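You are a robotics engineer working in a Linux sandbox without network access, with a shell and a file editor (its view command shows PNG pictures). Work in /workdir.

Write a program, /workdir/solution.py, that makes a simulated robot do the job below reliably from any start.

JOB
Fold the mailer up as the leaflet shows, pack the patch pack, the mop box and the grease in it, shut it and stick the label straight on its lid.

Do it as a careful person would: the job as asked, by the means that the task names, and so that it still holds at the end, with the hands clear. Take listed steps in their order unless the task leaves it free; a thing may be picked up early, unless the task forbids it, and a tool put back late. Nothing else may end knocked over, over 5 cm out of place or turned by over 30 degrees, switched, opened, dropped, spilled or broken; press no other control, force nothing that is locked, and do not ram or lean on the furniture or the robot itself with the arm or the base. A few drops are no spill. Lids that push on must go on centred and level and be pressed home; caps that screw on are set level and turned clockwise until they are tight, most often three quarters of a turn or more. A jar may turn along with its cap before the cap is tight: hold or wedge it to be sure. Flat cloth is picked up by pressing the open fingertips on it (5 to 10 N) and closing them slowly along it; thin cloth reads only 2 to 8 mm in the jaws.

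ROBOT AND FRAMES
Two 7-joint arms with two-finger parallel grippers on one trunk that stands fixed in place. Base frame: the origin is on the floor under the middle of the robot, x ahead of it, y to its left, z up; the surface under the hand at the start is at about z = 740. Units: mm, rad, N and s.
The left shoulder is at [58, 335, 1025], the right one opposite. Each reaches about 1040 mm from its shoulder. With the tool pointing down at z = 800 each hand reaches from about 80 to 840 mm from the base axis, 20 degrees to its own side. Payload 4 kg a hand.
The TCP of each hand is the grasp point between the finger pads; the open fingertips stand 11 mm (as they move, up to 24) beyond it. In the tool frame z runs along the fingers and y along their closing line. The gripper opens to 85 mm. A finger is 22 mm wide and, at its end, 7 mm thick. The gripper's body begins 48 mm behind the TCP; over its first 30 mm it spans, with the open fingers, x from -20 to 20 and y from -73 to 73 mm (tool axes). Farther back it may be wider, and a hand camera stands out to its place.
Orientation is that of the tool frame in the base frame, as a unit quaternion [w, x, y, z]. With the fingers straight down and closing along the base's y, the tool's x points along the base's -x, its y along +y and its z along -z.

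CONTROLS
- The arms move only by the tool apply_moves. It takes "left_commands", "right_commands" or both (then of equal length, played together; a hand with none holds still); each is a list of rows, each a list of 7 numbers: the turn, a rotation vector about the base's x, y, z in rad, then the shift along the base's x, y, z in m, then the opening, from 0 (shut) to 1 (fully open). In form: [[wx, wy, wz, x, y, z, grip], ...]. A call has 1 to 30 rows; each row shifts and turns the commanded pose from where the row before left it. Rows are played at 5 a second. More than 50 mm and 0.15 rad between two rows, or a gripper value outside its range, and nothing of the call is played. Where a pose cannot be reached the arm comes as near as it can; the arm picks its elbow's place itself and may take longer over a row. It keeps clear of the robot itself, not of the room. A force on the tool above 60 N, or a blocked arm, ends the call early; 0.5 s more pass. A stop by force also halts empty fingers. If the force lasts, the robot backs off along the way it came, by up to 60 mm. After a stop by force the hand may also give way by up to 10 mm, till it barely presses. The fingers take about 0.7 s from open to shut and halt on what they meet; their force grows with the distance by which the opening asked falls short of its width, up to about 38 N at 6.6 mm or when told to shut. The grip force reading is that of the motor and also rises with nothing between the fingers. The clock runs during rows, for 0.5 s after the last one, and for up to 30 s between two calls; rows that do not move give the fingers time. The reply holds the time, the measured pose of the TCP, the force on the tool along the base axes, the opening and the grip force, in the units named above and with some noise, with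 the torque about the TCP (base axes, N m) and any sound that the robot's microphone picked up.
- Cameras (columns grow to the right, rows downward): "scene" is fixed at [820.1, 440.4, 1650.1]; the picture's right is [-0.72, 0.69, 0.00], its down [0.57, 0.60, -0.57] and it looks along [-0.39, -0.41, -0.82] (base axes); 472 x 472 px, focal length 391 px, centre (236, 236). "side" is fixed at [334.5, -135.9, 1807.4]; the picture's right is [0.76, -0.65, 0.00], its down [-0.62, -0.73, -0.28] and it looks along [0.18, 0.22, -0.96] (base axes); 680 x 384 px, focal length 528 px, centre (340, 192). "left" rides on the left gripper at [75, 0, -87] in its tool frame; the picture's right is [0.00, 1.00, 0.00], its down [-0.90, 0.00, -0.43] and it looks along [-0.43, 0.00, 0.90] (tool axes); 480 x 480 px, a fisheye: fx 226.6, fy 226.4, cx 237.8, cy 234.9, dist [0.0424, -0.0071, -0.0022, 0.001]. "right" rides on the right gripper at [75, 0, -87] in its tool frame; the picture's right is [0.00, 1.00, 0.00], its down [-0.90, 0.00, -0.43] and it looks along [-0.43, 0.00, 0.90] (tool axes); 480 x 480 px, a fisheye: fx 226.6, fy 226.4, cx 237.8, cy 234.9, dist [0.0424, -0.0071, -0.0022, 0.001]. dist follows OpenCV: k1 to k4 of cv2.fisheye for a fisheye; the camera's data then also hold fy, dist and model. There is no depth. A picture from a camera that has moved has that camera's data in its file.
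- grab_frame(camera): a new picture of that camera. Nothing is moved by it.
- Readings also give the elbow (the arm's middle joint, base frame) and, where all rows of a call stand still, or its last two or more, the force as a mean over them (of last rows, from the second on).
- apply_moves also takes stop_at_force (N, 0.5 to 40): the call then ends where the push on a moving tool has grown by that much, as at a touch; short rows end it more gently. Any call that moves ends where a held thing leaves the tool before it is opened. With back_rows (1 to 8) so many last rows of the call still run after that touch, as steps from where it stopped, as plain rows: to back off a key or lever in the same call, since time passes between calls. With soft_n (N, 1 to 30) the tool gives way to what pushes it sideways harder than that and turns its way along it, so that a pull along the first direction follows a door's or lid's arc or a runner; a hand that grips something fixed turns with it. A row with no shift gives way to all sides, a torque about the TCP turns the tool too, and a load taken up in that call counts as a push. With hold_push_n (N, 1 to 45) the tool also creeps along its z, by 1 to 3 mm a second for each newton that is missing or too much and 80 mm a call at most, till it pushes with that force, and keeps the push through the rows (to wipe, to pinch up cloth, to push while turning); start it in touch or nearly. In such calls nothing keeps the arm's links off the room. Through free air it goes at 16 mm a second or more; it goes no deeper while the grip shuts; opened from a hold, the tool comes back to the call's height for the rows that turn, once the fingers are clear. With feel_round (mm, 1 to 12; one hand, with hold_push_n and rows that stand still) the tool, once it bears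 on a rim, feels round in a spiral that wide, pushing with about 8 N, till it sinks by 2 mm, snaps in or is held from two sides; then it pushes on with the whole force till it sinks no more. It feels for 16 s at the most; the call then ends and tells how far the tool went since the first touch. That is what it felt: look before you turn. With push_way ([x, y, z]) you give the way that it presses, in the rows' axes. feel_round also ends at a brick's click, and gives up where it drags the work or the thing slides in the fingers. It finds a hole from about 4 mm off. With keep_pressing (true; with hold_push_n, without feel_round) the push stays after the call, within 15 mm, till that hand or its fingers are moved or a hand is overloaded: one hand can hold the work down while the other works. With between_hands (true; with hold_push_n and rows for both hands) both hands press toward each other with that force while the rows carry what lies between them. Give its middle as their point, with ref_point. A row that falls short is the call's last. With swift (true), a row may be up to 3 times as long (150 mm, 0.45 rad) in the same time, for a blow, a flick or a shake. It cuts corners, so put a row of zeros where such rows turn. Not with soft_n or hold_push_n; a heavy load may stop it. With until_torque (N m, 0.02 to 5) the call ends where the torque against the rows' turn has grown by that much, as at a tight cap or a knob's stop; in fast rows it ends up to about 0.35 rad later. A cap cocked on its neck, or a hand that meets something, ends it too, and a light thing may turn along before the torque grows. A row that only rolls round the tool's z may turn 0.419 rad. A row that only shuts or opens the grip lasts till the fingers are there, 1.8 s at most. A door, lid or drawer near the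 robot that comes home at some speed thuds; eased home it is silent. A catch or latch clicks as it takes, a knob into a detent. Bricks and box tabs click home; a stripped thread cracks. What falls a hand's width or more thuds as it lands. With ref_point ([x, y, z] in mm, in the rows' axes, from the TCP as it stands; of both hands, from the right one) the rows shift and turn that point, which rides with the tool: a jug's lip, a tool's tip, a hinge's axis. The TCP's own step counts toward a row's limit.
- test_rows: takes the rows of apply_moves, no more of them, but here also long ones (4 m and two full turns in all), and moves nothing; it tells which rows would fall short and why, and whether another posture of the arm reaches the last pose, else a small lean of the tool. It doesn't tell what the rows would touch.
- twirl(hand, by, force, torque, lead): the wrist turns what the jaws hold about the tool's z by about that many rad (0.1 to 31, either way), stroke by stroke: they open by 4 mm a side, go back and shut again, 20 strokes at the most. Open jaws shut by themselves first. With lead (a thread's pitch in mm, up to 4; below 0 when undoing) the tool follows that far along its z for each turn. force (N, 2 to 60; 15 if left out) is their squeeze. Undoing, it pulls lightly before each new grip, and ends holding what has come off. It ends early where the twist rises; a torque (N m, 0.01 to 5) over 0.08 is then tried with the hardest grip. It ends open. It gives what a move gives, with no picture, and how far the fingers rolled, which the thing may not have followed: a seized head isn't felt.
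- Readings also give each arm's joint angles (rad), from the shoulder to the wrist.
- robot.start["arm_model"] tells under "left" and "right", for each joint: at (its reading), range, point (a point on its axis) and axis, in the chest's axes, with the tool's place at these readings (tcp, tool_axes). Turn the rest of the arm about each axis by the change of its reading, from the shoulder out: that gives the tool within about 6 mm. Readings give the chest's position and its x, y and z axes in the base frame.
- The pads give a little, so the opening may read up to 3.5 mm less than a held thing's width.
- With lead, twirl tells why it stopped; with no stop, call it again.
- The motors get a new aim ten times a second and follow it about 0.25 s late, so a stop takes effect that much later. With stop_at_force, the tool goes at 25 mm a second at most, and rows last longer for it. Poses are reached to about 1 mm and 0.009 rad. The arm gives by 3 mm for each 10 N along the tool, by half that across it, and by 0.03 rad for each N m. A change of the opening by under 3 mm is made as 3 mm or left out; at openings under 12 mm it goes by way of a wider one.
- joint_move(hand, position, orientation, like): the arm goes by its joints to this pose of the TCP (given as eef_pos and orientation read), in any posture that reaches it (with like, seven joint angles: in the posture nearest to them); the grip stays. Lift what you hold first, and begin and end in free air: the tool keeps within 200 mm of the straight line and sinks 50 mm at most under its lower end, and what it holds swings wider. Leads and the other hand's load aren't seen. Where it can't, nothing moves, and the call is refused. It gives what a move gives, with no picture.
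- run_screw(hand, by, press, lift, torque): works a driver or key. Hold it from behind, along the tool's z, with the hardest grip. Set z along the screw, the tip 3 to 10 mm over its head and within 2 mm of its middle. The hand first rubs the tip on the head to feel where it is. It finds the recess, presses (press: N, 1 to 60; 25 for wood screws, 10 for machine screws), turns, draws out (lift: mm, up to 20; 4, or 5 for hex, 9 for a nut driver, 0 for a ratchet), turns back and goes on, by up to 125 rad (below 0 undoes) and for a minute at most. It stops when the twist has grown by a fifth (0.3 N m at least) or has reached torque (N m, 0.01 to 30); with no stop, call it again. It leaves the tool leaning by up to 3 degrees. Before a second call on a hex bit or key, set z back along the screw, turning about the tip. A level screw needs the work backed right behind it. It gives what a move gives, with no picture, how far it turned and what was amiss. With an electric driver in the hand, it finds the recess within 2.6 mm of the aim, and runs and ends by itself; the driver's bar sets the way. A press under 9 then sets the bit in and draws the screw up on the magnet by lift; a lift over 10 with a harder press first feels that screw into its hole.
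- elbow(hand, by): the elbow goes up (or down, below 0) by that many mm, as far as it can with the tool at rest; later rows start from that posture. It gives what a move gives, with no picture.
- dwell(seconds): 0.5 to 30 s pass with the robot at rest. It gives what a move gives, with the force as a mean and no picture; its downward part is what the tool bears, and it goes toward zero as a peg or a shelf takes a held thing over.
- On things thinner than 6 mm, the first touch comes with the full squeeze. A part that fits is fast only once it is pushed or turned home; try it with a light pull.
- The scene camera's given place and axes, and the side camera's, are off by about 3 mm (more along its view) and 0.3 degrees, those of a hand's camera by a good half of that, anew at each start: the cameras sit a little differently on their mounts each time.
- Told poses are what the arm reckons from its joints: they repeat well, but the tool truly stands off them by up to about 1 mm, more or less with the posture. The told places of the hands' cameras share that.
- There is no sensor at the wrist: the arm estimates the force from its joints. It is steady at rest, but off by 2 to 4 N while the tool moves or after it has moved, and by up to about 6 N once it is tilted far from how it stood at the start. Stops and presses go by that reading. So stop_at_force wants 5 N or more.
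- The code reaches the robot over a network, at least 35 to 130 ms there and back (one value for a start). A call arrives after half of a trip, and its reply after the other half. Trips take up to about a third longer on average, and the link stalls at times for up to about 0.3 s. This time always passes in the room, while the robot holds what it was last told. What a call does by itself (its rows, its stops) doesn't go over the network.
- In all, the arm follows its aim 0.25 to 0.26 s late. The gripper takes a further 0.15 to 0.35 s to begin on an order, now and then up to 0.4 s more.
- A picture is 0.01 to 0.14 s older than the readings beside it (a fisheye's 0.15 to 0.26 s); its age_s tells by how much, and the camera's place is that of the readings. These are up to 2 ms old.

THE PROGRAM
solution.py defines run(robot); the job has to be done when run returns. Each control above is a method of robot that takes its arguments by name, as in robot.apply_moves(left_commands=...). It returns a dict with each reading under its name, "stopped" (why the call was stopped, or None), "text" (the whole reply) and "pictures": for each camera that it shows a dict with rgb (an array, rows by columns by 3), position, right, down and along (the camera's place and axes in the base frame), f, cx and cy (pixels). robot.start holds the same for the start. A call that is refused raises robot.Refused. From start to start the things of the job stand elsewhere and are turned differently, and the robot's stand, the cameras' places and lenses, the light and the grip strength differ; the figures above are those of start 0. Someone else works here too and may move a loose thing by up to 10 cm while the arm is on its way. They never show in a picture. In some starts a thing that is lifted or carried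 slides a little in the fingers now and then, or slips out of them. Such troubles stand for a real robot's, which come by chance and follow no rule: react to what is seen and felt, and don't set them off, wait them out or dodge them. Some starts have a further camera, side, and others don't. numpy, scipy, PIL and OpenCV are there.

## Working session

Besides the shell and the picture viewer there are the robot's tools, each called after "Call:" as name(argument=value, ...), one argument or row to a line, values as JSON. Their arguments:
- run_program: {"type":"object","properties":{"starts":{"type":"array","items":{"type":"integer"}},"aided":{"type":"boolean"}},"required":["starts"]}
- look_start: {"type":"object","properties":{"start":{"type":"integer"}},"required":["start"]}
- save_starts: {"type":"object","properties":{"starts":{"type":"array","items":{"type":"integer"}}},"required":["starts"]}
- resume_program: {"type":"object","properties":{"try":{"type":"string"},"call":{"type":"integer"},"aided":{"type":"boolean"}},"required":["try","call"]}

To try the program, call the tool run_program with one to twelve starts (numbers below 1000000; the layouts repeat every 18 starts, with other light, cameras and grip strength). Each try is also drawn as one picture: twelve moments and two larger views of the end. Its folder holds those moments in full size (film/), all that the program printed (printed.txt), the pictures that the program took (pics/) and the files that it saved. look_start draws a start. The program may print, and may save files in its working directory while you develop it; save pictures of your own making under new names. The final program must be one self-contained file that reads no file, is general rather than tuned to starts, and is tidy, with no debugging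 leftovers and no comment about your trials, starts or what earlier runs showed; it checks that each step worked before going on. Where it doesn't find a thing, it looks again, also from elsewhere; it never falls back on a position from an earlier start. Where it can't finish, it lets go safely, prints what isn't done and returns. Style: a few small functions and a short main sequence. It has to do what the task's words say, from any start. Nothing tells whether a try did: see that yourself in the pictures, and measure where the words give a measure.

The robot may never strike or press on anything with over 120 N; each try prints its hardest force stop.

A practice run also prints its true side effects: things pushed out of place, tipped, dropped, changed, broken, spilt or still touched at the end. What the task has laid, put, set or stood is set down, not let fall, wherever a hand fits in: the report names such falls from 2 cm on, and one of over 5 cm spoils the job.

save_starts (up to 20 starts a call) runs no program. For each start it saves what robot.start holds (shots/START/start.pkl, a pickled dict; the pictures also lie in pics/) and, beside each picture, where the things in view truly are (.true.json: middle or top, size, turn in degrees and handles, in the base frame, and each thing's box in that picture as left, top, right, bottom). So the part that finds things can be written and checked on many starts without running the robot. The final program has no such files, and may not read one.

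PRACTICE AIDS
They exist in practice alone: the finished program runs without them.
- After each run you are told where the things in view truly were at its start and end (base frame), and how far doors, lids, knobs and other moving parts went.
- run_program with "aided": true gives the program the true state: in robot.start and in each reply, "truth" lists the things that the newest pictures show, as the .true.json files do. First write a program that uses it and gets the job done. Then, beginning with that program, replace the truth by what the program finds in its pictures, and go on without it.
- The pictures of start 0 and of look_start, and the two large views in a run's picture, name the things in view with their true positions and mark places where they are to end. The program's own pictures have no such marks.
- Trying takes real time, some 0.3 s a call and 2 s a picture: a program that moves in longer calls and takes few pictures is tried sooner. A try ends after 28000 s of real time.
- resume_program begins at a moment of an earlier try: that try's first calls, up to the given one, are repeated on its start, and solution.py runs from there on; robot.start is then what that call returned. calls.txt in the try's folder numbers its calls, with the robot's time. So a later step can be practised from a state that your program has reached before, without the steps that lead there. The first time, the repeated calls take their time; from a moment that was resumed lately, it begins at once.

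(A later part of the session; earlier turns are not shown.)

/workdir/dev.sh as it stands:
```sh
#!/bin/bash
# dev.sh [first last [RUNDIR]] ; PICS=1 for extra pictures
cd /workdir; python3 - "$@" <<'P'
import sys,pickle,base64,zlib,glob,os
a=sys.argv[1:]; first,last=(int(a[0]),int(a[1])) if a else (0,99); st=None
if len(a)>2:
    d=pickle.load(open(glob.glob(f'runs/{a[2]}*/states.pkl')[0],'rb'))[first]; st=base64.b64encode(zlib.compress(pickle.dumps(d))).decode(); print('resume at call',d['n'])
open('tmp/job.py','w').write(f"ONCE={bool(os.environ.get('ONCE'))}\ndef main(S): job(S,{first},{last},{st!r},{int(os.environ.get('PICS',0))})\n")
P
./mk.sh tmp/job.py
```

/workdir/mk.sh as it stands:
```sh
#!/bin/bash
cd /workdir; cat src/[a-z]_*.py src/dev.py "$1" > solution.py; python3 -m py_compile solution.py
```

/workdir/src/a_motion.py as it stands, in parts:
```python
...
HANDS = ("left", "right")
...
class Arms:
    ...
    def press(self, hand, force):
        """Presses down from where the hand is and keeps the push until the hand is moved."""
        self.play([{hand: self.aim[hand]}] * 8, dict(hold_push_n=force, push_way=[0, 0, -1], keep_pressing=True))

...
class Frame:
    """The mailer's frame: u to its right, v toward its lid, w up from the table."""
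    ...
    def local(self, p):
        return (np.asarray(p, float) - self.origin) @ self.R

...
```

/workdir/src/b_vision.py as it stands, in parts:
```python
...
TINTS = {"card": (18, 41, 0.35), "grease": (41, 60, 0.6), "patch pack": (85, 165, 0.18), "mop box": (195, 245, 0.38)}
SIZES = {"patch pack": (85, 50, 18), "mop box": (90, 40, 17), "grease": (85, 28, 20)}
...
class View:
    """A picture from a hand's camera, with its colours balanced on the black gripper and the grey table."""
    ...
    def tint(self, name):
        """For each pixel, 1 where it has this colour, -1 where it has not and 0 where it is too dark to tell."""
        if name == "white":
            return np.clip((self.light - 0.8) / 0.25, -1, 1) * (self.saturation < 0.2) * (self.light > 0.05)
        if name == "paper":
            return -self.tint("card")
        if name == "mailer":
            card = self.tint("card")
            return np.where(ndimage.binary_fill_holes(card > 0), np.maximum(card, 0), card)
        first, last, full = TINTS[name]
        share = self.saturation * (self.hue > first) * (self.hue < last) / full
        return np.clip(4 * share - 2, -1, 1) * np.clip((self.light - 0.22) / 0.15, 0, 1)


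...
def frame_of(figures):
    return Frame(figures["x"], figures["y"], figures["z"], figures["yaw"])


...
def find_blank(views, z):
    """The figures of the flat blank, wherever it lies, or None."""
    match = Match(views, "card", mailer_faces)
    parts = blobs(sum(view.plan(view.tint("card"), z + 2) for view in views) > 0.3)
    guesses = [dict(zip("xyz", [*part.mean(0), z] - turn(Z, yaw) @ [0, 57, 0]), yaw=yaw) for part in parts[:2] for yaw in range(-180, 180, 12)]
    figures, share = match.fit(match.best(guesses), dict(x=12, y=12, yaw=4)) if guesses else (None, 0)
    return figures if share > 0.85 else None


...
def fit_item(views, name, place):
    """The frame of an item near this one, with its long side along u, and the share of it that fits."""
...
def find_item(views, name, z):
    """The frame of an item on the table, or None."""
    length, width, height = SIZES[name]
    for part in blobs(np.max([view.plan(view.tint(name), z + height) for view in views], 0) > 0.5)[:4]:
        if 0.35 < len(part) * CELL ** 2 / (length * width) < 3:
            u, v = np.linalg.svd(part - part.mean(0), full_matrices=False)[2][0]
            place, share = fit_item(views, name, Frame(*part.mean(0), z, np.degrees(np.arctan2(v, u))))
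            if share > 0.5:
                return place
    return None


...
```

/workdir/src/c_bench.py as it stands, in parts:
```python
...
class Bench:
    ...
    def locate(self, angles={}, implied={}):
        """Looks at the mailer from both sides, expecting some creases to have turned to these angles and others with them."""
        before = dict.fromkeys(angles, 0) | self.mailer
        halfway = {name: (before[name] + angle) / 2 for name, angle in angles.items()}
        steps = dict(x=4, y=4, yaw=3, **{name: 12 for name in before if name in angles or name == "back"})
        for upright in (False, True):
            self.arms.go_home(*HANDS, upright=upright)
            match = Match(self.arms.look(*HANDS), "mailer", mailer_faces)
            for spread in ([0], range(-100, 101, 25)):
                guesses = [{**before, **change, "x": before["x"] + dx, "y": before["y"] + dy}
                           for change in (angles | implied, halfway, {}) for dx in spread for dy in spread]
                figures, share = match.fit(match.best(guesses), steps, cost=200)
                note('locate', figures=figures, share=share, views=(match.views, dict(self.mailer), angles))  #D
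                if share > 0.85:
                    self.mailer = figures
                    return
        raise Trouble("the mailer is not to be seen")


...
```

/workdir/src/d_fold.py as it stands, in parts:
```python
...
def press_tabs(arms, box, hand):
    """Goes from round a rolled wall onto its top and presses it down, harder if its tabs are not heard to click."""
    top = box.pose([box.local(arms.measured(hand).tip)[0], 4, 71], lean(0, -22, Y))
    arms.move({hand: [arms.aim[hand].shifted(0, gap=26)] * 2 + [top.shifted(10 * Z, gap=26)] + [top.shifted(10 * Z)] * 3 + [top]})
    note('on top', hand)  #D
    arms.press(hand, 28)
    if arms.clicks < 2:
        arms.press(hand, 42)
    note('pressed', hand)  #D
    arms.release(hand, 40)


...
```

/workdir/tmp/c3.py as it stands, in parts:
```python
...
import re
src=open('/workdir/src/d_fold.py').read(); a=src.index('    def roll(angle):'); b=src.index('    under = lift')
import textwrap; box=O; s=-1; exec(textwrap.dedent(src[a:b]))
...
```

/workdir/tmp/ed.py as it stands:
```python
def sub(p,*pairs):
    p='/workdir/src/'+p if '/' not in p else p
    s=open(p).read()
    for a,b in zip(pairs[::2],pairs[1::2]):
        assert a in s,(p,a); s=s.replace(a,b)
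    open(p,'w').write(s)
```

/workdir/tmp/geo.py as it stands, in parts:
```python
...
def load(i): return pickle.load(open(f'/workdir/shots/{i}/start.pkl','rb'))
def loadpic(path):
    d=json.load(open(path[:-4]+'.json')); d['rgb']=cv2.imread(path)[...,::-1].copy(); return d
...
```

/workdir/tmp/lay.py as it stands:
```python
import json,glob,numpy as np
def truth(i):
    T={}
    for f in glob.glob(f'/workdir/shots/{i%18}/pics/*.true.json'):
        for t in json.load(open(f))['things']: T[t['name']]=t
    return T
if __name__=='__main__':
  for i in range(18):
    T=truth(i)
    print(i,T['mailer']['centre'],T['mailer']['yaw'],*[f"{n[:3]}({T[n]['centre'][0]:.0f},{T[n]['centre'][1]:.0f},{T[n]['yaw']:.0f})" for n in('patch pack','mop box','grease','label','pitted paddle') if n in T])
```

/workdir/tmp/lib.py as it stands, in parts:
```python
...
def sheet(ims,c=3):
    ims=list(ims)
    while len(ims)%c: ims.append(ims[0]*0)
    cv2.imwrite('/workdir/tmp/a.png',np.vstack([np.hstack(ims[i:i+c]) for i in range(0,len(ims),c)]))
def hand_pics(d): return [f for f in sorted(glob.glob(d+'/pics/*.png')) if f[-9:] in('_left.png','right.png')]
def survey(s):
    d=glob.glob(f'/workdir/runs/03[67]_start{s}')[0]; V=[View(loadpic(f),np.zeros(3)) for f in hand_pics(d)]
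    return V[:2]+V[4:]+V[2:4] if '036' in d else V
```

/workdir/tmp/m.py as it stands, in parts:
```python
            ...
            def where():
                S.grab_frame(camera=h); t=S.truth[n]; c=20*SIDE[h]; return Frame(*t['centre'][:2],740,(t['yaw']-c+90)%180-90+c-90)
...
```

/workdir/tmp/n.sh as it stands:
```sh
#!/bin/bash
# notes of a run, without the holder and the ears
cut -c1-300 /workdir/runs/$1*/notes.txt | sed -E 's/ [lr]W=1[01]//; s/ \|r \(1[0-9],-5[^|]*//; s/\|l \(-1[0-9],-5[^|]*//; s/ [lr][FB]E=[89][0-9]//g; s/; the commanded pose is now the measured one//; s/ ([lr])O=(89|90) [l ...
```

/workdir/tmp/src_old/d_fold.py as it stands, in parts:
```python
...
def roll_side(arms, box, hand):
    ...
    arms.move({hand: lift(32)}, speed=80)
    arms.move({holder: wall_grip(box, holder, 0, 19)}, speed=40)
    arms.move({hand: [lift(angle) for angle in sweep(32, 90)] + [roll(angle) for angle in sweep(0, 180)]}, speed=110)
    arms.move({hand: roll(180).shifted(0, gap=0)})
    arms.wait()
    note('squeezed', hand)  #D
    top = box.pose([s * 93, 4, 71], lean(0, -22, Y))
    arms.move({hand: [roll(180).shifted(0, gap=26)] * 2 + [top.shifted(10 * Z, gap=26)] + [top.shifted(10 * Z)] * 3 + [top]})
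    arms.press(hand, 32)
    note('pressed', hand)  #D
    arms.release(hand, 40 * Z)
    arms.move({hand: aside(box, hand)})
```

```bash
cd /workdir && python3 - <<'P'
import sys; sys.path.insert(0,'tmp')
from ed import sub
sub('src/b_vision.py',
"""        if name == "paper":
            return -self.tint("card")
        if name == "mailer":
            card = self.tint("card")
            return np.where(ndimage.binary_fill_holes(card > 0), np.maximum(card, 0), card)
        first, last, full = TINTS[name]
        share = self.saturation * (self.hue > first) * (self.hue < last) / full
        return np.clip(4 * share - 2, -1, 1) * np.clip((self.light - 0.22) / 0.15, 0, 1)
""","""        first, last, full = TINTS["card" if name == "paper" else name]
        share = self.saturation * (self.hue > first) * (self.hue < last) / full
        tint = np.clip(4 * share - 2, -1, 1) * np.clip((self.light - 0.22) / 0.15, 0, 1)
        if name == "paper":
            return -tint
        return np.where(ndimage.binary_fill_holes(tint > 0), np.maximum(tint, 0), tint)
""",
"and 0 where it is too dark to tell.","and 0 where it is too dark to tell or enclosed by it.")
sub('src/c_bench.py','"mailer", mailer_faces','"card", mailer_faces')
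sub('src/d_fold.py','arms.press(hand, 28)\n    if arms','arms.press(hand, 32)\n    if arms')
P
sed -i 's/| grep -v -e "wall gripped" -e "carried:"/| grep -v -e "wall gripped" -e "carried:" | awk -F: '"'"'{k=$1; sub(\/.*\\] \/,"",k); if(\/^===\/)delete c; if(c[k]++<3)print}'"'"'/' tmp/n.sh; tmp/n.sh 047 | wc -l
cat > tmp/v10.py <<'P'
from lib import *
from multiprocessing import Pool
def f(s):
    V=survey(s); T=truth(s%18) if 0 else None
    d=glob.glob(f'/workdir/runs/03[67]_start{s}')[0]
    sh=pickle.load(open(f'shift{s}.pkl','rb'))
    for i,v in enumerate(V): v.shift=sh[i%2] if not isinstance(sh,dict) else sh[HANDS[i%2]]
    import json
    tr={}
    for j in glob.glob(f'/workdir/shots/{s%18}/pics/*.true.json')+glob.glob(f'/workdir/shots/{s%18}/*.true.json'):
        for t in (lambda x:x if isinstance(x,list) else x.get('things',[]))(json.load(open(j))): tr[t['name']]=t
    o=f'{s} '
    for n in SIZES:
        p=find_item(V[-2:],n,740)
        if p is None: o+=f'| {n[:3]} none '; continue
        q=fit_item(V[-2:],n,p)[1]; o+=f"| {n[:3]} q{q:.2f} {p.local(tr[n]['centre'])[:2] if n in tr else ''}"
    b=find_blank(V,740); o+=f" | blank {frame_of(b).local(tr['mailer']['centre'])[:2] if b else None}"
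    return o
with Pool(4) as p: print('\n'.join(p.map(f,range(18,36))))
Vs=[View(loadpic(f),np.zeros(3)) for f in hand_pics(glob.glob('../runs/047*')[0])]
for v in Vs[10:16]:
    print([round(fit_item([v],'mop box',Frame(473,408,740,77))[1],2)],end='')
P
cd tmp && nproc && python3 v10.py
```

```text
40
2
18 | pat q0.94 [-1.8 -0.2]| mop q0.96 [ 1.1 -1.5]| gre q0.96 [-0.  -0.2] | blank [0.8 0.8]
19 | pat q0.92 [-1.2 -0.3]| mop q0.83 [-0.2  0.7]| gre q0.96 [1.1 0. ] | blank [0.2 1.1]
20 | pat q0.91 [-0.9  2.4]| mop q0.88 [ 2. -2.]| gre q0.96 [-1.2  1.4] | blank [0.5 1. ]
21 | pat q0.93 [-1.3 -1.7]| mop q0.90 [0.6 0.9]| gre q0.98 [1.1 1.6] | blank [ 1.2 -0.8]
22 | pat q0.95 [-0.2  1.3]| mop q0.83 [2.1 0.9]| gre q0.95 [-0.3 -0.8] | blank [-0.2  0.1]
23 | pat q0.90 [-0.5  0.6]| mop q0.89 [1.9 0.8]| gre q0.98 [-1.9  1.5] | blank [1.  2.2]
24 | pat q0.90 [2.  1.6]| mop q0.89 [ 1.  -1.1]| gre q0.96 [ 0.7 -0.2] | blank [ 0.  -1.1]
25 | pat q0.96 [ 0.6 -1.9]| mop q0.94 [ 1.  -2.7]| gre q0.93 [-0.8 -0.2] | blank [-0.5  1.6]
26 | pat q0.94 [0.2 0.5]| mop q0.84 [0.8 0.3]| gre q0.97 [-0.8 -0.8] | blank [0.3 0.6]
27 | pat q0.91 [-0.4 -0.5]| mop q0.89 [-0.3  0.8]| gre q0.98 [0.9 0.3] | blank [-0.4 -0.4]
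28 | pat q0.95 [-1.1  1.2]| mop q0.87 [-1.3  0.6]| gre q0.97 [-1.6  1.2] | blank [ 0.3 -0.8]
29 | pat q0.91 [-2.4  1.6]| mop q0.81 [-2.  -1.2]| gre q0.97 [ 0.7 -1.2] | blank [0.9 2.2]
30 | pat q0.95 [ 1.2 -1.6]| mop q0.87 [-1.2  1.4]| gre q0.95 [1.7 0.6] | blank [1.1 0. ]
31 | pat q0.87 [3.3 1.7]| mop q0.83 [-1.  -0.8]| gre q0.94 [-1.7 -0.3] | blank [0.1 0.1]
32 | pat q0.94 [-1.7 -0. ]| mop q0.89 [-1.3 -1.5]| gre q0.97 [0.6 0.1] | blank [ 0.7 -0.1]
33 | pat q0.91 [2.  1.3]| mop q0.92 [2.5 0.6]| gre q0.97 [-0.2 -1.6] | blank [-1.7 -0.4]
34 | pat q0.93 [-0.9 -2. ]| mop q0.88 [-1.3  1.8]| gre q0.96 [-1.1 -0.3] | blank [-0.5  1.2]
35 | pat q0.86 [1.3 0.8]| mop q0.83 [1.3 0.8]| gre q0.95 [-0.3  1.2] | blank [-1.   1.1]
[np.float32(0.0)][np.float32(0.99)][np.float32(0.98)][np.float32(0.94)][np.float32(0.77)][np.float32(0.98)]
```

```bash
cd /workdir && PICS=1 ./dev.sh 8 99 047
```

```text
resume at call 239
```

Call:
resume_program(
  try="047_start29",
  call=239,
  aided=true,
)

```text
start 29: the program ran to its end; ended at 571 s after 53 calls; force stops 0; side effects: none; picture: runs/048_start29/film.png
truly, at the start (base frame, mm): mailer middle [521.0, 54.0, 741.0], turned -86.0 degrees; patch pack middle [576.0, 365.0, 749.0], turned -75.0 degrees; mailer inside top [525.0, 55.0, 743.0], turned -86.0 degrees; mop box middle [473.0, 408.0, 748.0], turned 77.0 degrees; grease middle [593.0, -319.0, 750.0], turned -99.0 degrees; label middle [660.0, -305.0, 816.0], turned -69.0 degrees; mailer right inner wall middle [533.0, -137.0, 741.0], turned to 0.0 degrees (shut 90.0, open 0.0); mailer right wall top middle [531.0, -105.0, 741.0], turned to 0.0 degrees (shut 90.0, open 0.0); mailer right outer wall middle [529.0, -73.0, 741.0], turned to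 -0.0 degrees (shut 90.0, open 0.0); mailer right front ear middle [445.0, -71.0, 741.0], turned to -0.0 degrees (shut 90.0, open 0.0); label feeder middle [709.0, -286.0, 777.0], turned -69.0 degrees; mailer right back ear middle [613.0, -60.0, 741.0], turned to 0.0 degrees (shut 90.0, open 0.0); mailer left front ear middle [429.0, 168.0, 741.0], turned to -0.0 degrees (shut 90.0, open 0.0); mailer left outer wall middle [513.0, 182.0, 741.0], turned to -0.0 degrees (shut 90.0, open 0.0); mailer left wall top middle [511.0, 214.0, 741.0], turned to 0.0 degrees (shut 90.0, open 0.0); mailer left inner wall middle [509.0, 246.0, 741.0], turned to 0.0 degrees (shut 90.0, open 0.0)
truly, at the end (base frame, mm): mailer middle [554.0, 66.0, 741.0], turned -90.0 degrees; patch pack middle [554.0, 126.0, 752.0], turned 177.0 degrees; mailer inside top [558.0, 66.0, 743.0], turned -90.0 degrees; mop box middle [556.0, 1.0, 751.0], turned 5.0 degrees; grease middle [593.0, -319.0, 750.0], turned -99.0 degrees; label middle [660.0, -305.0, 816.0], turned -69.0 degrees; mailer tuck flap middle [611.0, 66.0, 935.0], turned to 0.0 degrees (shut 90.0, open 0.0); mailer left lid wing middle [607.0, 174.0, 855.0], turned to 10.9 degrees (shut 90.0, open 0.0); mailer lid middle [611.0, 66.0, 854.0], turned to 0.4 degrees (shut 90.0, open 0.0); mailer right lid wing middle [611.0, -42.0, 855.0], turned to 0.1 degrees (shut 90.0, open 0.0); mailer left wall top middle [553.0, 161.0, 800.0], turned to 89.3 degrees (shut 90.0, open 0.0); mailer right wall top middle [554.0, -29.0, 799.0], turned to 92.9 degrees (shut 90.0, open 0.0); mailer left inner wall middle [553.0, 157.0, 771.0], turned to 90.0 degrees (shut 90.0, open 0.0); mailer left back ear middle [585.0, 161.0, 769.0], turned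 to 89.5 degrees (shut 90.0, open 0.0); mailer left outer wall middle [553.0, 165.0, 771.0], turned to 89.5 degrees (shut 90.0, open 0.0); mailer left front ear middle [521.0, 161.0, 770.0], turned to 89.5 degrees (shut 90.0, open 0.0)
truly, parts that move: mailer right inner wall turns from 90 (shut) to 0 (open) degrees: 0 at the start, 0 to 99.5 on the way, 86.4 at the end; mailer right wall top turns from 90 (shut) to 0 (open) degrees: 0 at the start, 0 to 98.8 on the way, 92.9 at the end; mailer right outer wall turns from 90 (shut) to 0 (open) degrees: -0 at the start, -0 to 90.4 on the way, 89.5 at the end; mailer right front ear turns from 90 (shut) to 0 (open) degrees: -0 at the start, -0 to 90.1 on the way, 89.5 at the end; mailer right back ear turns from 90 (shut) to 0 (open) degrees: 0 at the start, 0 to 90 on the way, 89.5 at the end; mailer left front ear turns from 90 (shut) to 0 (open) degrees: -0 at the start, -0 to 90 on the way, 89.5 at the end; mailer left outer wall turns from 90 (shut) to 0 (open) degrees: -0 at the start, -0 to 90.4 on the way, 89.5 at the end; mailer left wall top turns from 90 (shut) to 0 (open) degrees: 0 at the start, 0 to 89.9 on the way, 89.3 at the end
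FAILED 8 pack the mop box the mop box is not to be seen
```

```bash
cd /workdir && tmp/n.sh 048 | sed -E 's/ lO=90 lT=(89|90) lI=(90|89)//; s/ rO=9. rT=93 rI=86//; s/ [lr]ok//g; s/ F=8[789]//g; s/ B=(8[89]|90)//g'
```

```text
=== 8 pack the mop box from call 239 t=493
[244] over 110: q0.92 mop box (474,409) -103 true(1.0,-1.3,7.1) 0 t0 |l (-332,-72,114) d(0,-0,0) f(0,1,0) g64.4
[247] over 26: q0.86 mop box (474,409) -103 true(0.9,-0.7,7.1) 0 t0 |l (-336,-71,30) d(-1,0,-0) f(-1,-0,-0) g64.4
[257] set down: mop box (554,38) -179 true(0.9,-2.5,7.3) -0 t0 |l (28,-7,7) d(-0,0,1) f(-2,2,0) g46.5
[267] locate: q0.94 (552,65) -88.8 || M(-0.9,2.0,0.1) -1 t0 |
FAILED the mop box is not to be seen
```

```bash
cd /workdir && ls runs/048*/pics | grep png | tr '\n' ' '; cat tmp/mm.py; cat > tmp/sh.py <<'P'
from lib import *
d=glob.glob(f'/workdir/runs/{sys.argv[1]}*')[0]; P=hand_pics(d); sel=eval(sys.argv[2]); sel=[P[i] for i in sel]; c=int(sys.argv[3]) if len(sys.argv)>3 else 3
print([os.path.basename(f) for f in sel] if (os:=__import__('os')) else 0); sheet([cv2.imread(f) for f in sel],c)
P
cd tmp && python3 sh.py 048 "range(4,10)"
```

```text
281_right.png 287_left.png 290_left.png 310_left.png 311_right.png 313_left.png 314_right.png 320_left.png 321_right.png 324_left.png 325_right.png 330_left.png 331_right.png 336_left.png 337_right.png import sys,cv2,numpy as np,glob
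run=sys.argv[1]; ims=[]
for n in sys.argv[2:]:
    for f in sorted(glob.glob(f'/workdir/runs/{run}*/pics/{n}*.png')) or sorted(glob.glob(f'/workdir/runs/{run}*/{n}*.png')):
        im=cv2.imread(f); im=cv2.resize(im,(480*im.shape[1]//im.shape[0],480))[:,:480] if im.shape[:2]!=(480,480) else im
        im=np.ascontiguousarray(im); cv2.putText(im,f.split('/')[-1][:-4],(5,15),0,.5,(0,255,255),1); ims.append(im)
c=min(3,len(ims)) if len(ims)!=4 else 2
while len(ims)%c: ims.append(ims[0]*0)
cv2.imwrite('/workdir/tmp/a.png',np.vstack([np.hstack(ims[i:i+c]) for i in range(0,len(ims),c)]))
['311_right.png', '313_left.png', '314_right.png', '320_left.png', '321_right.png', '324_left.png']
```

View /workdir/tmp/a.png

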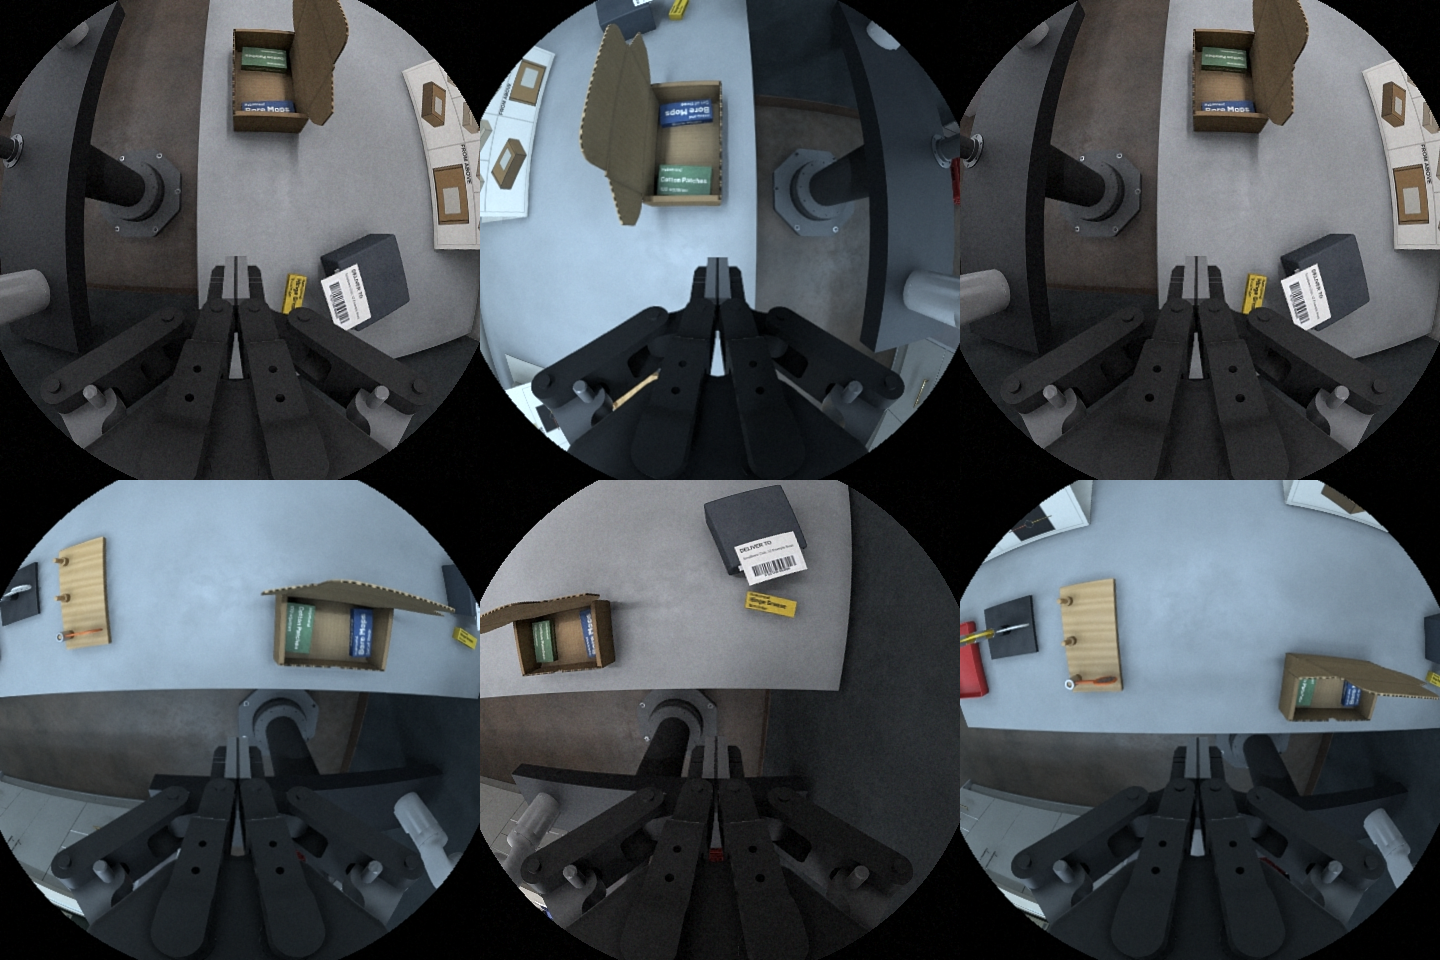

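```bash
cd /workdir && python3 - <<'P'
import sys; sys.path.insert(0,'tmp')
from ed import sub
sub('src/b_vision.py',
"""            place, share = fit_item(views, name, Frame(*part.mean(0), z, np.degrees(np.arctan2(v, u))))
            if share > 0.5:
                return place
""","""            for some in [views] + [[view] for view in views]:
                place, share = fit_item(some, name, Frame(*part.mean(0), z, np.degrees(np.arctan2(v, u))))
                if share > 0.6:
                    return place
""","The frame of an item on the table, or None.","The frame of an item on the table or in the tray, which may be hidden in one of the views, or None.")
P
cat > tmp/t.py <<'P'
from lib import *
d=glob.glob('../runs/048*')[0]; sh=pickle.load(open(d+'/states.pkl','rb'))[8]['shift']; P=hand_pics(d)
Vs=[View(loadpic(f),sh[h]) for f,h in zip(P[5:7],HANDS)]
for n in SIZES:
    p=find_item(Vs,n,740.9); print(n,p and (p.origin,p.yaw),p and [round(float(fit_item([v],n,p)[1]),2) for v in Vs])
P
cd tmp && python3 t.py; cd ..; PICS=1 ./dev.sh 8 99 047
```

```text
patch pack (array([555.8, 125.8, 740.9]), -5.224568456521404) [0.71, 0.94]
mop box (array([557.1,  -3.2, 740.9]), 3.90810412480712) [0.79, -0.55]
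grease (array([ 592.8, -320.1,  740.9]), 81.57885390867196) [0.95, 0.79]
resume at call 239
```

Call:
resume_program(
  try="047_start29",
  call=239,
  aided=true,
)

```text
start 29: the program ran to its end; ended at 851 s after 179 calls; force stops 0; side effects: order label is still touched; picture: runs/049_start29/film.png
truly, at the start (base frame, mm): mailer middle [521.0, 54.0, 741.0], turned -86.0 degrees; patch pack middle [576.0, 365.0, 749.0], turned -75.0 degrees; mailer inside top [525.0, 55.0, 743.0], turned -86.0 degrees; mop box middle [473.0, 408.0, 748.0], turned 77.0 degrees; grease middle [593.0, -319.0, 750.0], turned -99.0 degrees; label middle [660.0, -305.0, 816.0], turned -69.0 degrees; mailer right inner wall middle [533.0, -137.0, 741.0], turned to 0.0 degrees (shut 90.0, open 0.0); mailer right wall top middle [531.0, -105.0, 741.0], turned to 0.0 degrees (shut 90.0, open 0.0); mailer right outer wall middle [529.0, -73.0, 741.0], turned to -0.0 degrees (shut 90.0, open 0.0); mailer right front ear middle [445.0, -71.0, 741.0], turned to -0.0 degrees (shut 90.0, open 0.0); label feeder middle [709.0, -286.0, 777.0], turned -69.0 degrees; mailer right back ear middle [613.0, -60.0, 741.0], turned to 0.0 degrees (shut 90.0, open 0.0); mailer left front ear middle [429.0, 168.0, 741.0], turned to -0.0 degrees (shut 90.0, open 0.0); mailer left outer wall middle [513.0, 182.0, 741.0], turned to -0.0 degrees (shut 90.0, open 0.0); mailer left wall top middle [511.0, 214.0, 741.0], turned to 0.0 degrees (shut 90.0, open 0.0); mailer left inner wall middle [509.0, 246.0, 741.0], turned to 0.0 degrees (shut 90.0, open 0.0)
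truly, at the end (base frame, mm): mailer middle [545.0, 66.0, 741.0], turned -90.0 degrees; patch pack middle [545.0, 126.0, 752.0], turned 177.0 degrees; mailer inside top [549.0, 66.0, 743.0], turned -90.0 degrees; mop box middle [546.0, 0.0, 751.0], turned 4.0 degrees; label middle [564.0, -220.0, 870.0], turned -90.0 degrees; label feeder middle [709.0, -286.0, 777.0], turned -69.0 degrees; mailer right wall top middle [545.0, -29.0, 799.0], turned to 92.5 degrees (shut 90.0, open 0.0); mailer right lid wing middle [542.0, -21.0, 789.0], turned to 90.3 degrees (shut 90.0, open 0.0); mailer right outer wall middle [545.0, -33.0, 771.0], turned to 89.5 degrees (shut 90.0, open 0.0); mailer right inner wall middle [545.0, -26.0, 771.0], turned to 86.8 degrees (shut 90.0, open 0.0); mailer lid middle [546.0, 66.0, 810.0], turned to 77.5 degrees (shut 90.0, open 0.0); mailer tuck flap middle [492.0, 65.0, 795.0], turned to 99.4 degrees (shut 90.0, open 0.0); mailer front wall middle [488.0, 65.0, 770.0], turned to 89.2 degrees (shut 90.0, open 0.0); mailer back wall middle [601.0, 66.0, 771.0], turned to 91.3 degrees (shut 90.0, open 0.0); mailer left lid wing middle [541.0, 153.0, 789.0], turned to 90.5 degrees (shut 90.0, open 0.0); mailer left wall top middle [544.0, 161.0, 800.0], turned to 89.0 degrees (shut 90.0, open 0.0)
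truly, parts that move: mailer right inner wall turns from 90 (shut) to 0 (open) degrees: 0 at the start, 0 to 86.8 on the way, 86.8 at the end; mailer right wall top turns from 90 (shut) to 0 (open) degrees: 0 at the start, 0 to 92.9 on the way, 92.5 at the end; mailer right outer wall turns from 90 (shut) to 0 (open) degrees: -0 at the start, -0 to 89.5 on the way, 89.5 at the end; mailer right front ear turns from 90 (shut) to 0 (open) degrees: -0 at the start, -0 to 89.5 on the way, 89.5 at the end; mailer right back ear turns from 90 (shut) to 0 (open) degrees: 0 at the start, 0 to 0 on the way, 0 at the end; mailer left front ear turns from 90 (shut) to 0 (open) degrees: -0 at the start, -0 to 90 on the way, 89.5 at the end; mailer left outer wall turns from 90 (shut) to 0 (open) degrees: -0 at the start, -0 to 90.4 on the way, 89.5 at the end; mailer left wall top turns from 90 (shut) to 0 (open) degrees: 0 at the start, 0 to 89.3 on the way, 89 at the end
FAILED 14 peel the label off it found no way there; nothing moved
```

```bash
cd /workdir && cat > tmp/m.sh <<'E'
#!/bin/bash
/workdir/tmp/n.sh $1 | sed -E 's/ [lr]O=9. [lr]T=(89|9.) [lr]I=(8.|90)//g; s/ [lr]ok//g; s/ F=8[789]//g; s/ B=(8[89]|90)//g'
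E
chmod +x tmp/m.sh; tmp/m.sh 049
```

```text
=== 8 pack the mop box from call 239 t=493
[244] over 110: q0.92 mop box (474,409) -103 true(1.0,-0.7,7.1) -0 t0 |l (-331,-72,114) d(0,-0,-0) f(-0,1,-1) g64.4
[247] over 26: q0.85 mop box (475,409) -104 true(1.3,-1.5,7.1) 1 t0 |l (-335,-72,30) d(-0,0,-0) f(-1,-0,0) g64.4
[257] set down: mop box (554,38) -179 true(2.0,-1.5,7.3) -0 t0 |l (28,-7,6) d(-0,0,-0) f(-1,-0,1) g46.5
[267] locate: q0.94 (551,66) -88.6 || M(-0.4,2.6,0.1) -1 t0 |
[270] packed: mop box (554,-4) 2 true(-0.1,3.7,10.1) 1 t0
=== 9 pack the grease from call 270 t=539
[275] over 110: q0.98 grease (592,-321) 82 true(1.7,-0.3,9.1) -1 t0 |r (375,33,115) d(-0,-0,1) f(0,-1,-1) g52.0
[284] over 110: q0.98 grease (582,-402) 84 true(2.0,-0.6,9.1) -1 t0 |r (456,19,114) d(0,-0,0) f(-0,-1,-1) g52.0
[287] over 26: q0.99 grease (583,-402) 84 true(1.8,-0.2,9.1) -1 t0 |r (458,21,31) d(-0,0,1) f(-0,-1,-1) g51.5
   [295] stopped in row 14 (right hand): touch
[297] set down: grease (555,61) 181 true(0.5,-0.4,9.3) -0 t0 |r (5,-6,8) d(0,1,-0) f(-0,-1,1) g34.7
[303] locate: q0.94 (552,65) -88.6 || M(-0.5,2.0,0.1) -1 t0 | rT=93
[306] packed: grease (554,59) 1 true(-0.2,1.5,12.1) -0 t0
=== 10 fold the tuck flap from call 306 t=599
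[314] tuck gripped: M(-2.0,-1.0,1.1) 0 t1 | lid=-4 |l (-56,64,202) d(0,-0,-1) f(-4,-0,-2) g2.8
[316] tuck over: M(-2.0,0.0,1.1) 0 t0 | B=87 lid=-7 tuck=123 lT=89 lW=-12 |l (-55,50,156) d(1,-0,2) f(-2,-3,3) g2.8
[318] tuck rest: M(-2.0,0.0,1.1) 0 t1 | lI=90 lW=-2 |l (-135,36,187) d(1,-0,-1) f(-4,0,-2) g29.9
[328] locate: q0.97 (546,1) -90.0 tuck=63 || M(-1.3,-2.4,0.1) -0 t0 | tuck=67 lW=-2 rO=90 rT=93
=== 11 fold the left wing from call 328 t=647
[336] flap left 1 over: M(0.0,2.0,1.1) -1 t0 | lid=-4 tuck=67 lT=89 lI=90 lW=158 |l (-52,41,111) d(-0,-0,-0) f(-3,-0,-2) g0.0
[338] flap left 1 rest: M(-2.0,1.0,1.1) 0 t1 | lT=89 lI=90 lW=90 |l (-174,26,131) d(1,0,-0) f(-4,-0,-2) g0.0
[348] locate: q0.71 (546,0) -90.0 tuck=63 lW=92 || M(-0.5,-1.6,0.1) 0 t0 | tuck=67 lW=90 rO=90 rT=93
[348] locate: q0.71 (546,0) -90.0 tuck=63 lW=92 || M(-0.5,-1.6,0.1) 0 t0 | tuck=67 lW=90 rO=90 rT=93
[353] locate: q0.96 (546,1) -89.8 tuck=63 lW=92 || M(-0.1,-1.8,0.1) -0 t0 | tuck=67 lW=90
=== 12 fold the right wing from call 353 t=700
[363] flap right 1 over: M(-1.0,2.0,1.1) 1 t0 | lid=-4 tuck=67 rW=157 |r (53,41,111) d(0,-0,-0) f(3,-3,-2) g0.0
[365] flap right 1 rest: M(-1.0,2.0,1.1) 1 t1 | lW=90 rT=93 rI=87 rW=90 |r (175,26,131) d(0,-0,-0) f(1,0,-2) g0.0
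[375] locate: q0.96 (546,65) -90.0 tuck=63 lW=92 rW=97 || M(-0.6,-2.0,0.1) 1 t0 | tuck=67 lW=90 rT=93 rW=90
=== 13 shut the lid from call 375 t=750
[380] lid 52: M(-0.6,-1.0,0.1) 0 t0 | lid=48 tuck=67 lW=90 rT=92 rW=90 |l (-102,2,57) d(1,2,-8) f(-4,-4,29) g48.1 |r (51,-34,120) d(1,0,2) f(3,-0,0) g85.1
[382] narrowed: M(-0.6,-1.0,0.1) 0 t0 | lid=49 tuck=121 lW=90 rT=92 rW=90 |l (-102,2,57) d(1,2,-8) f(-4,-4,29) g48.1 |r (50,-17,100) d(0,-1,2) f(-0,-4,2) g41.2
[384] lid 72: M(-0.6,-1.0,0.1) 0 t0 | lid=66 tuck=123 lW=90 rT=92 rW=90 |l (-103,2,57) d(1,2,-8) f(-4,-4,29) g48.1 |r (50,-25,76) d(0,-0,2) f(-1,-2,4) g42.3
[386] opened: M(-0.6,-1.0,0.1) 0 t0 | tuck=102 lW=90 rT=92 rW=90 |l (-103,2,57) d(1,2,-8) f(-4,-4,29) g48.1 |r (52,-49,82) d(2,1,1) f(1,3,3) g85.1
[388] lid 88: M(-0.6,-1.0,0.1) 0 t0 | tuck=99 lW=90 rT=92 rW=90 |l (-103,2,57) d(1,2,-8) f(-5,-4,30) g47.1 |r (51,-48,76) d(1,4,7) f(-1,3,10) g86.5
[390] lid pressed: M(-0.6,-1.0,0.1) 0 t0 | tuck=99 lW=91 rT=92 rW=90 |l (-103,2,57) d(1,2,-8) f(-5,-4,30) g47.1 |r (50,-44,73) d(0,8,4) f(-0,3,19) g86.0
[392] lid free: M(-0.6,-1.0,0.1) 0 t0 | lid=78 tuck=99 lW=90 rT=92 rW=90 |l (-103,2,57) d(1,2,-8) f(-5,-4,30) g47.6 |r (50,-52,118) d(0,0,0) f(2,-2,-4) g84.9
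   [393] stopped in row 2 (left hand): the held thing left the tool
[399] locate: q0.97 (547,65) -90.0 B=95 lid=90 tuck=90 lW=92 rW=97 || M(-1.3,-1.7,0.1) 0 t0 | lid=78 tuck=99 lW=90 rO=90 rT=92 rW=90
=== 14 peel the label off from call 399 t=807
[409] beside label: q0.99 label (658,-305) -70 true(0.2,1.7,-0.5) 1 t0 |l (310,56,91) d(-1,-0,0) f(-3,2,-0) g24.4 |r (366,149,185) d(0,0,-0) f(2,-1,-1) g84.9
[412] pinched: label (658,-305) -70 true(1.1,1.3,3.5) 1 t0 |l (355,84,79) d(0,0,2) f(-4,-0,1) g0.5 |r (366,148,185) d(0,0,-0) f(2,-1,-1) g84.9
[414] peeled: label (658,-305) -70 true(-2.3,-33.7,19.5) 1 t27 |l (368,51,110) d(1,-0,1) f(-3,1,-2) g0.5 |r (366,149,185) d(0,0,-0) f(2,-1,-2) g84.9
FAILED it found no way there; nothing moved
```

```bash
cd /workdir/tmp && tail -8 ../runs/049*/calls.txt | cut -c1-200; python3 sh.py 049 "[-10,-9,-8,-7,-2,-1]"
```

```text
410 840.2 s apply_moves
411 842.4 s apply_moves
412 843.4 s dwell
413 846.4 s apply_moves
414 847.5 s dwell
415 849.7 s apply_moves
416 850.8 s dwell
417 850.8 s grab_frame
['401_left.png', '402_right.png', '424_left.png', '425_right.png', '461_right.png', '469_right.png']
```

View /workdir/tmp/a.png

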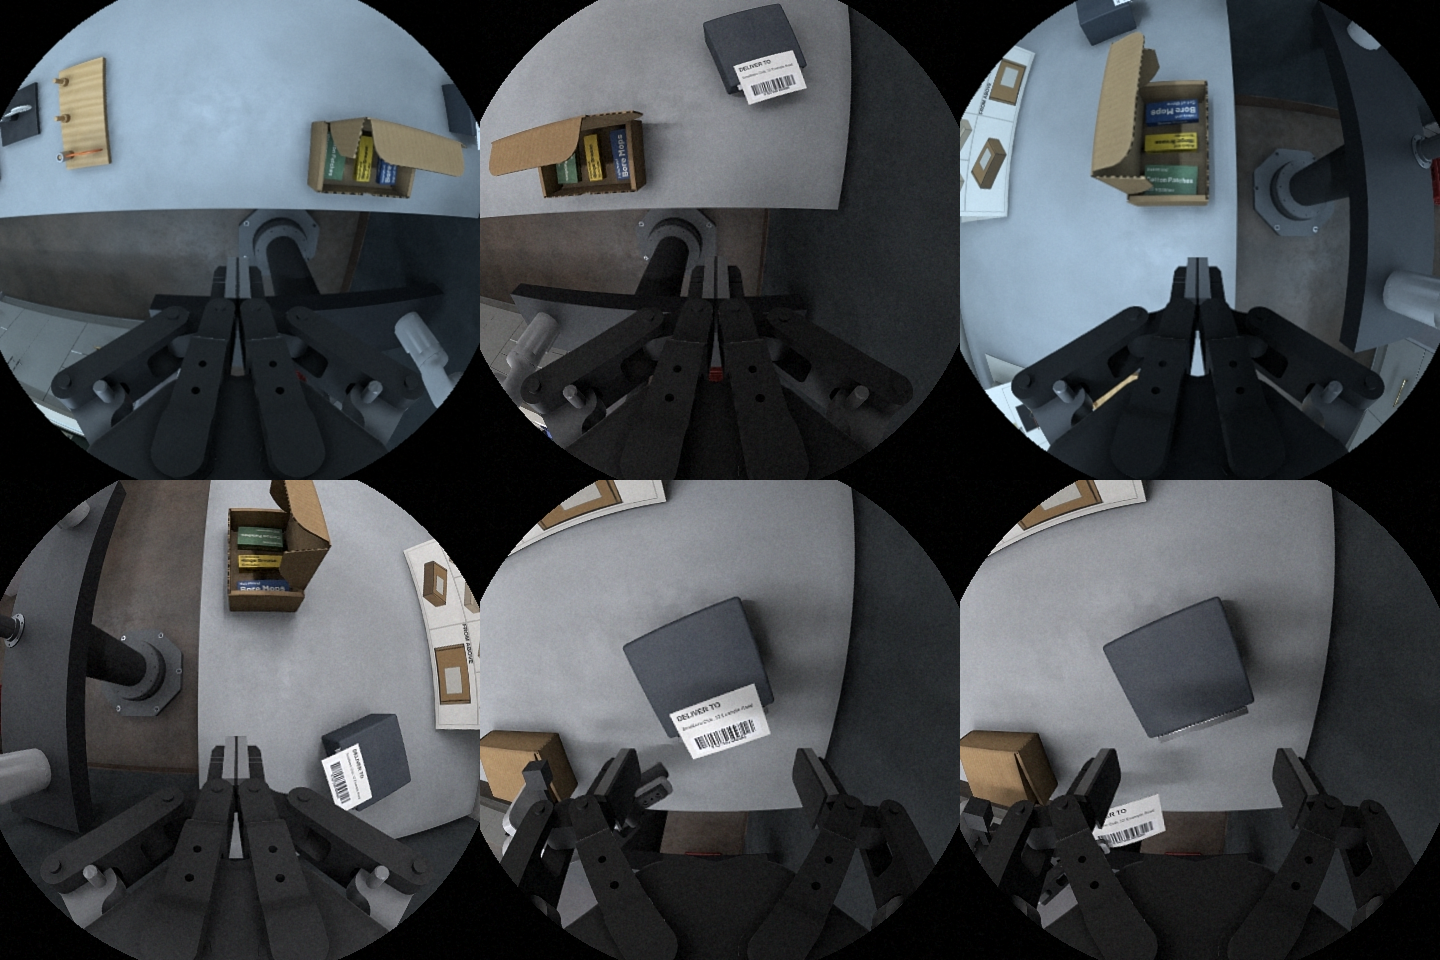

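```bash
cd /workdir/tmp && cat > t.py <<'P'
from lib import *
ims=[]
for L in pickle.load(open(glob.glob('../runs/049*/locs.pkl')[0],'rb')):
    if L['n'] in(348,399) and len(ims)<8 and (L['n'],)!=globals().get('last'):
        last=(L['n'],)
        for p,h in zip(L['pics'],HANDS):
            v=View(p,L['shift'][h]); t=v.tint('card'); ims+=[np.ascontiguousarray(p['rgb'][:300,100:400,::-1]),cv2.cvtColor(((t+1)*127).astype(np.uint8),cv2.COLOR_GRAY2BGR)[:300,100:400]]
sheet(ims,4)
P
python3 t.py
```

```text
(no output)
```

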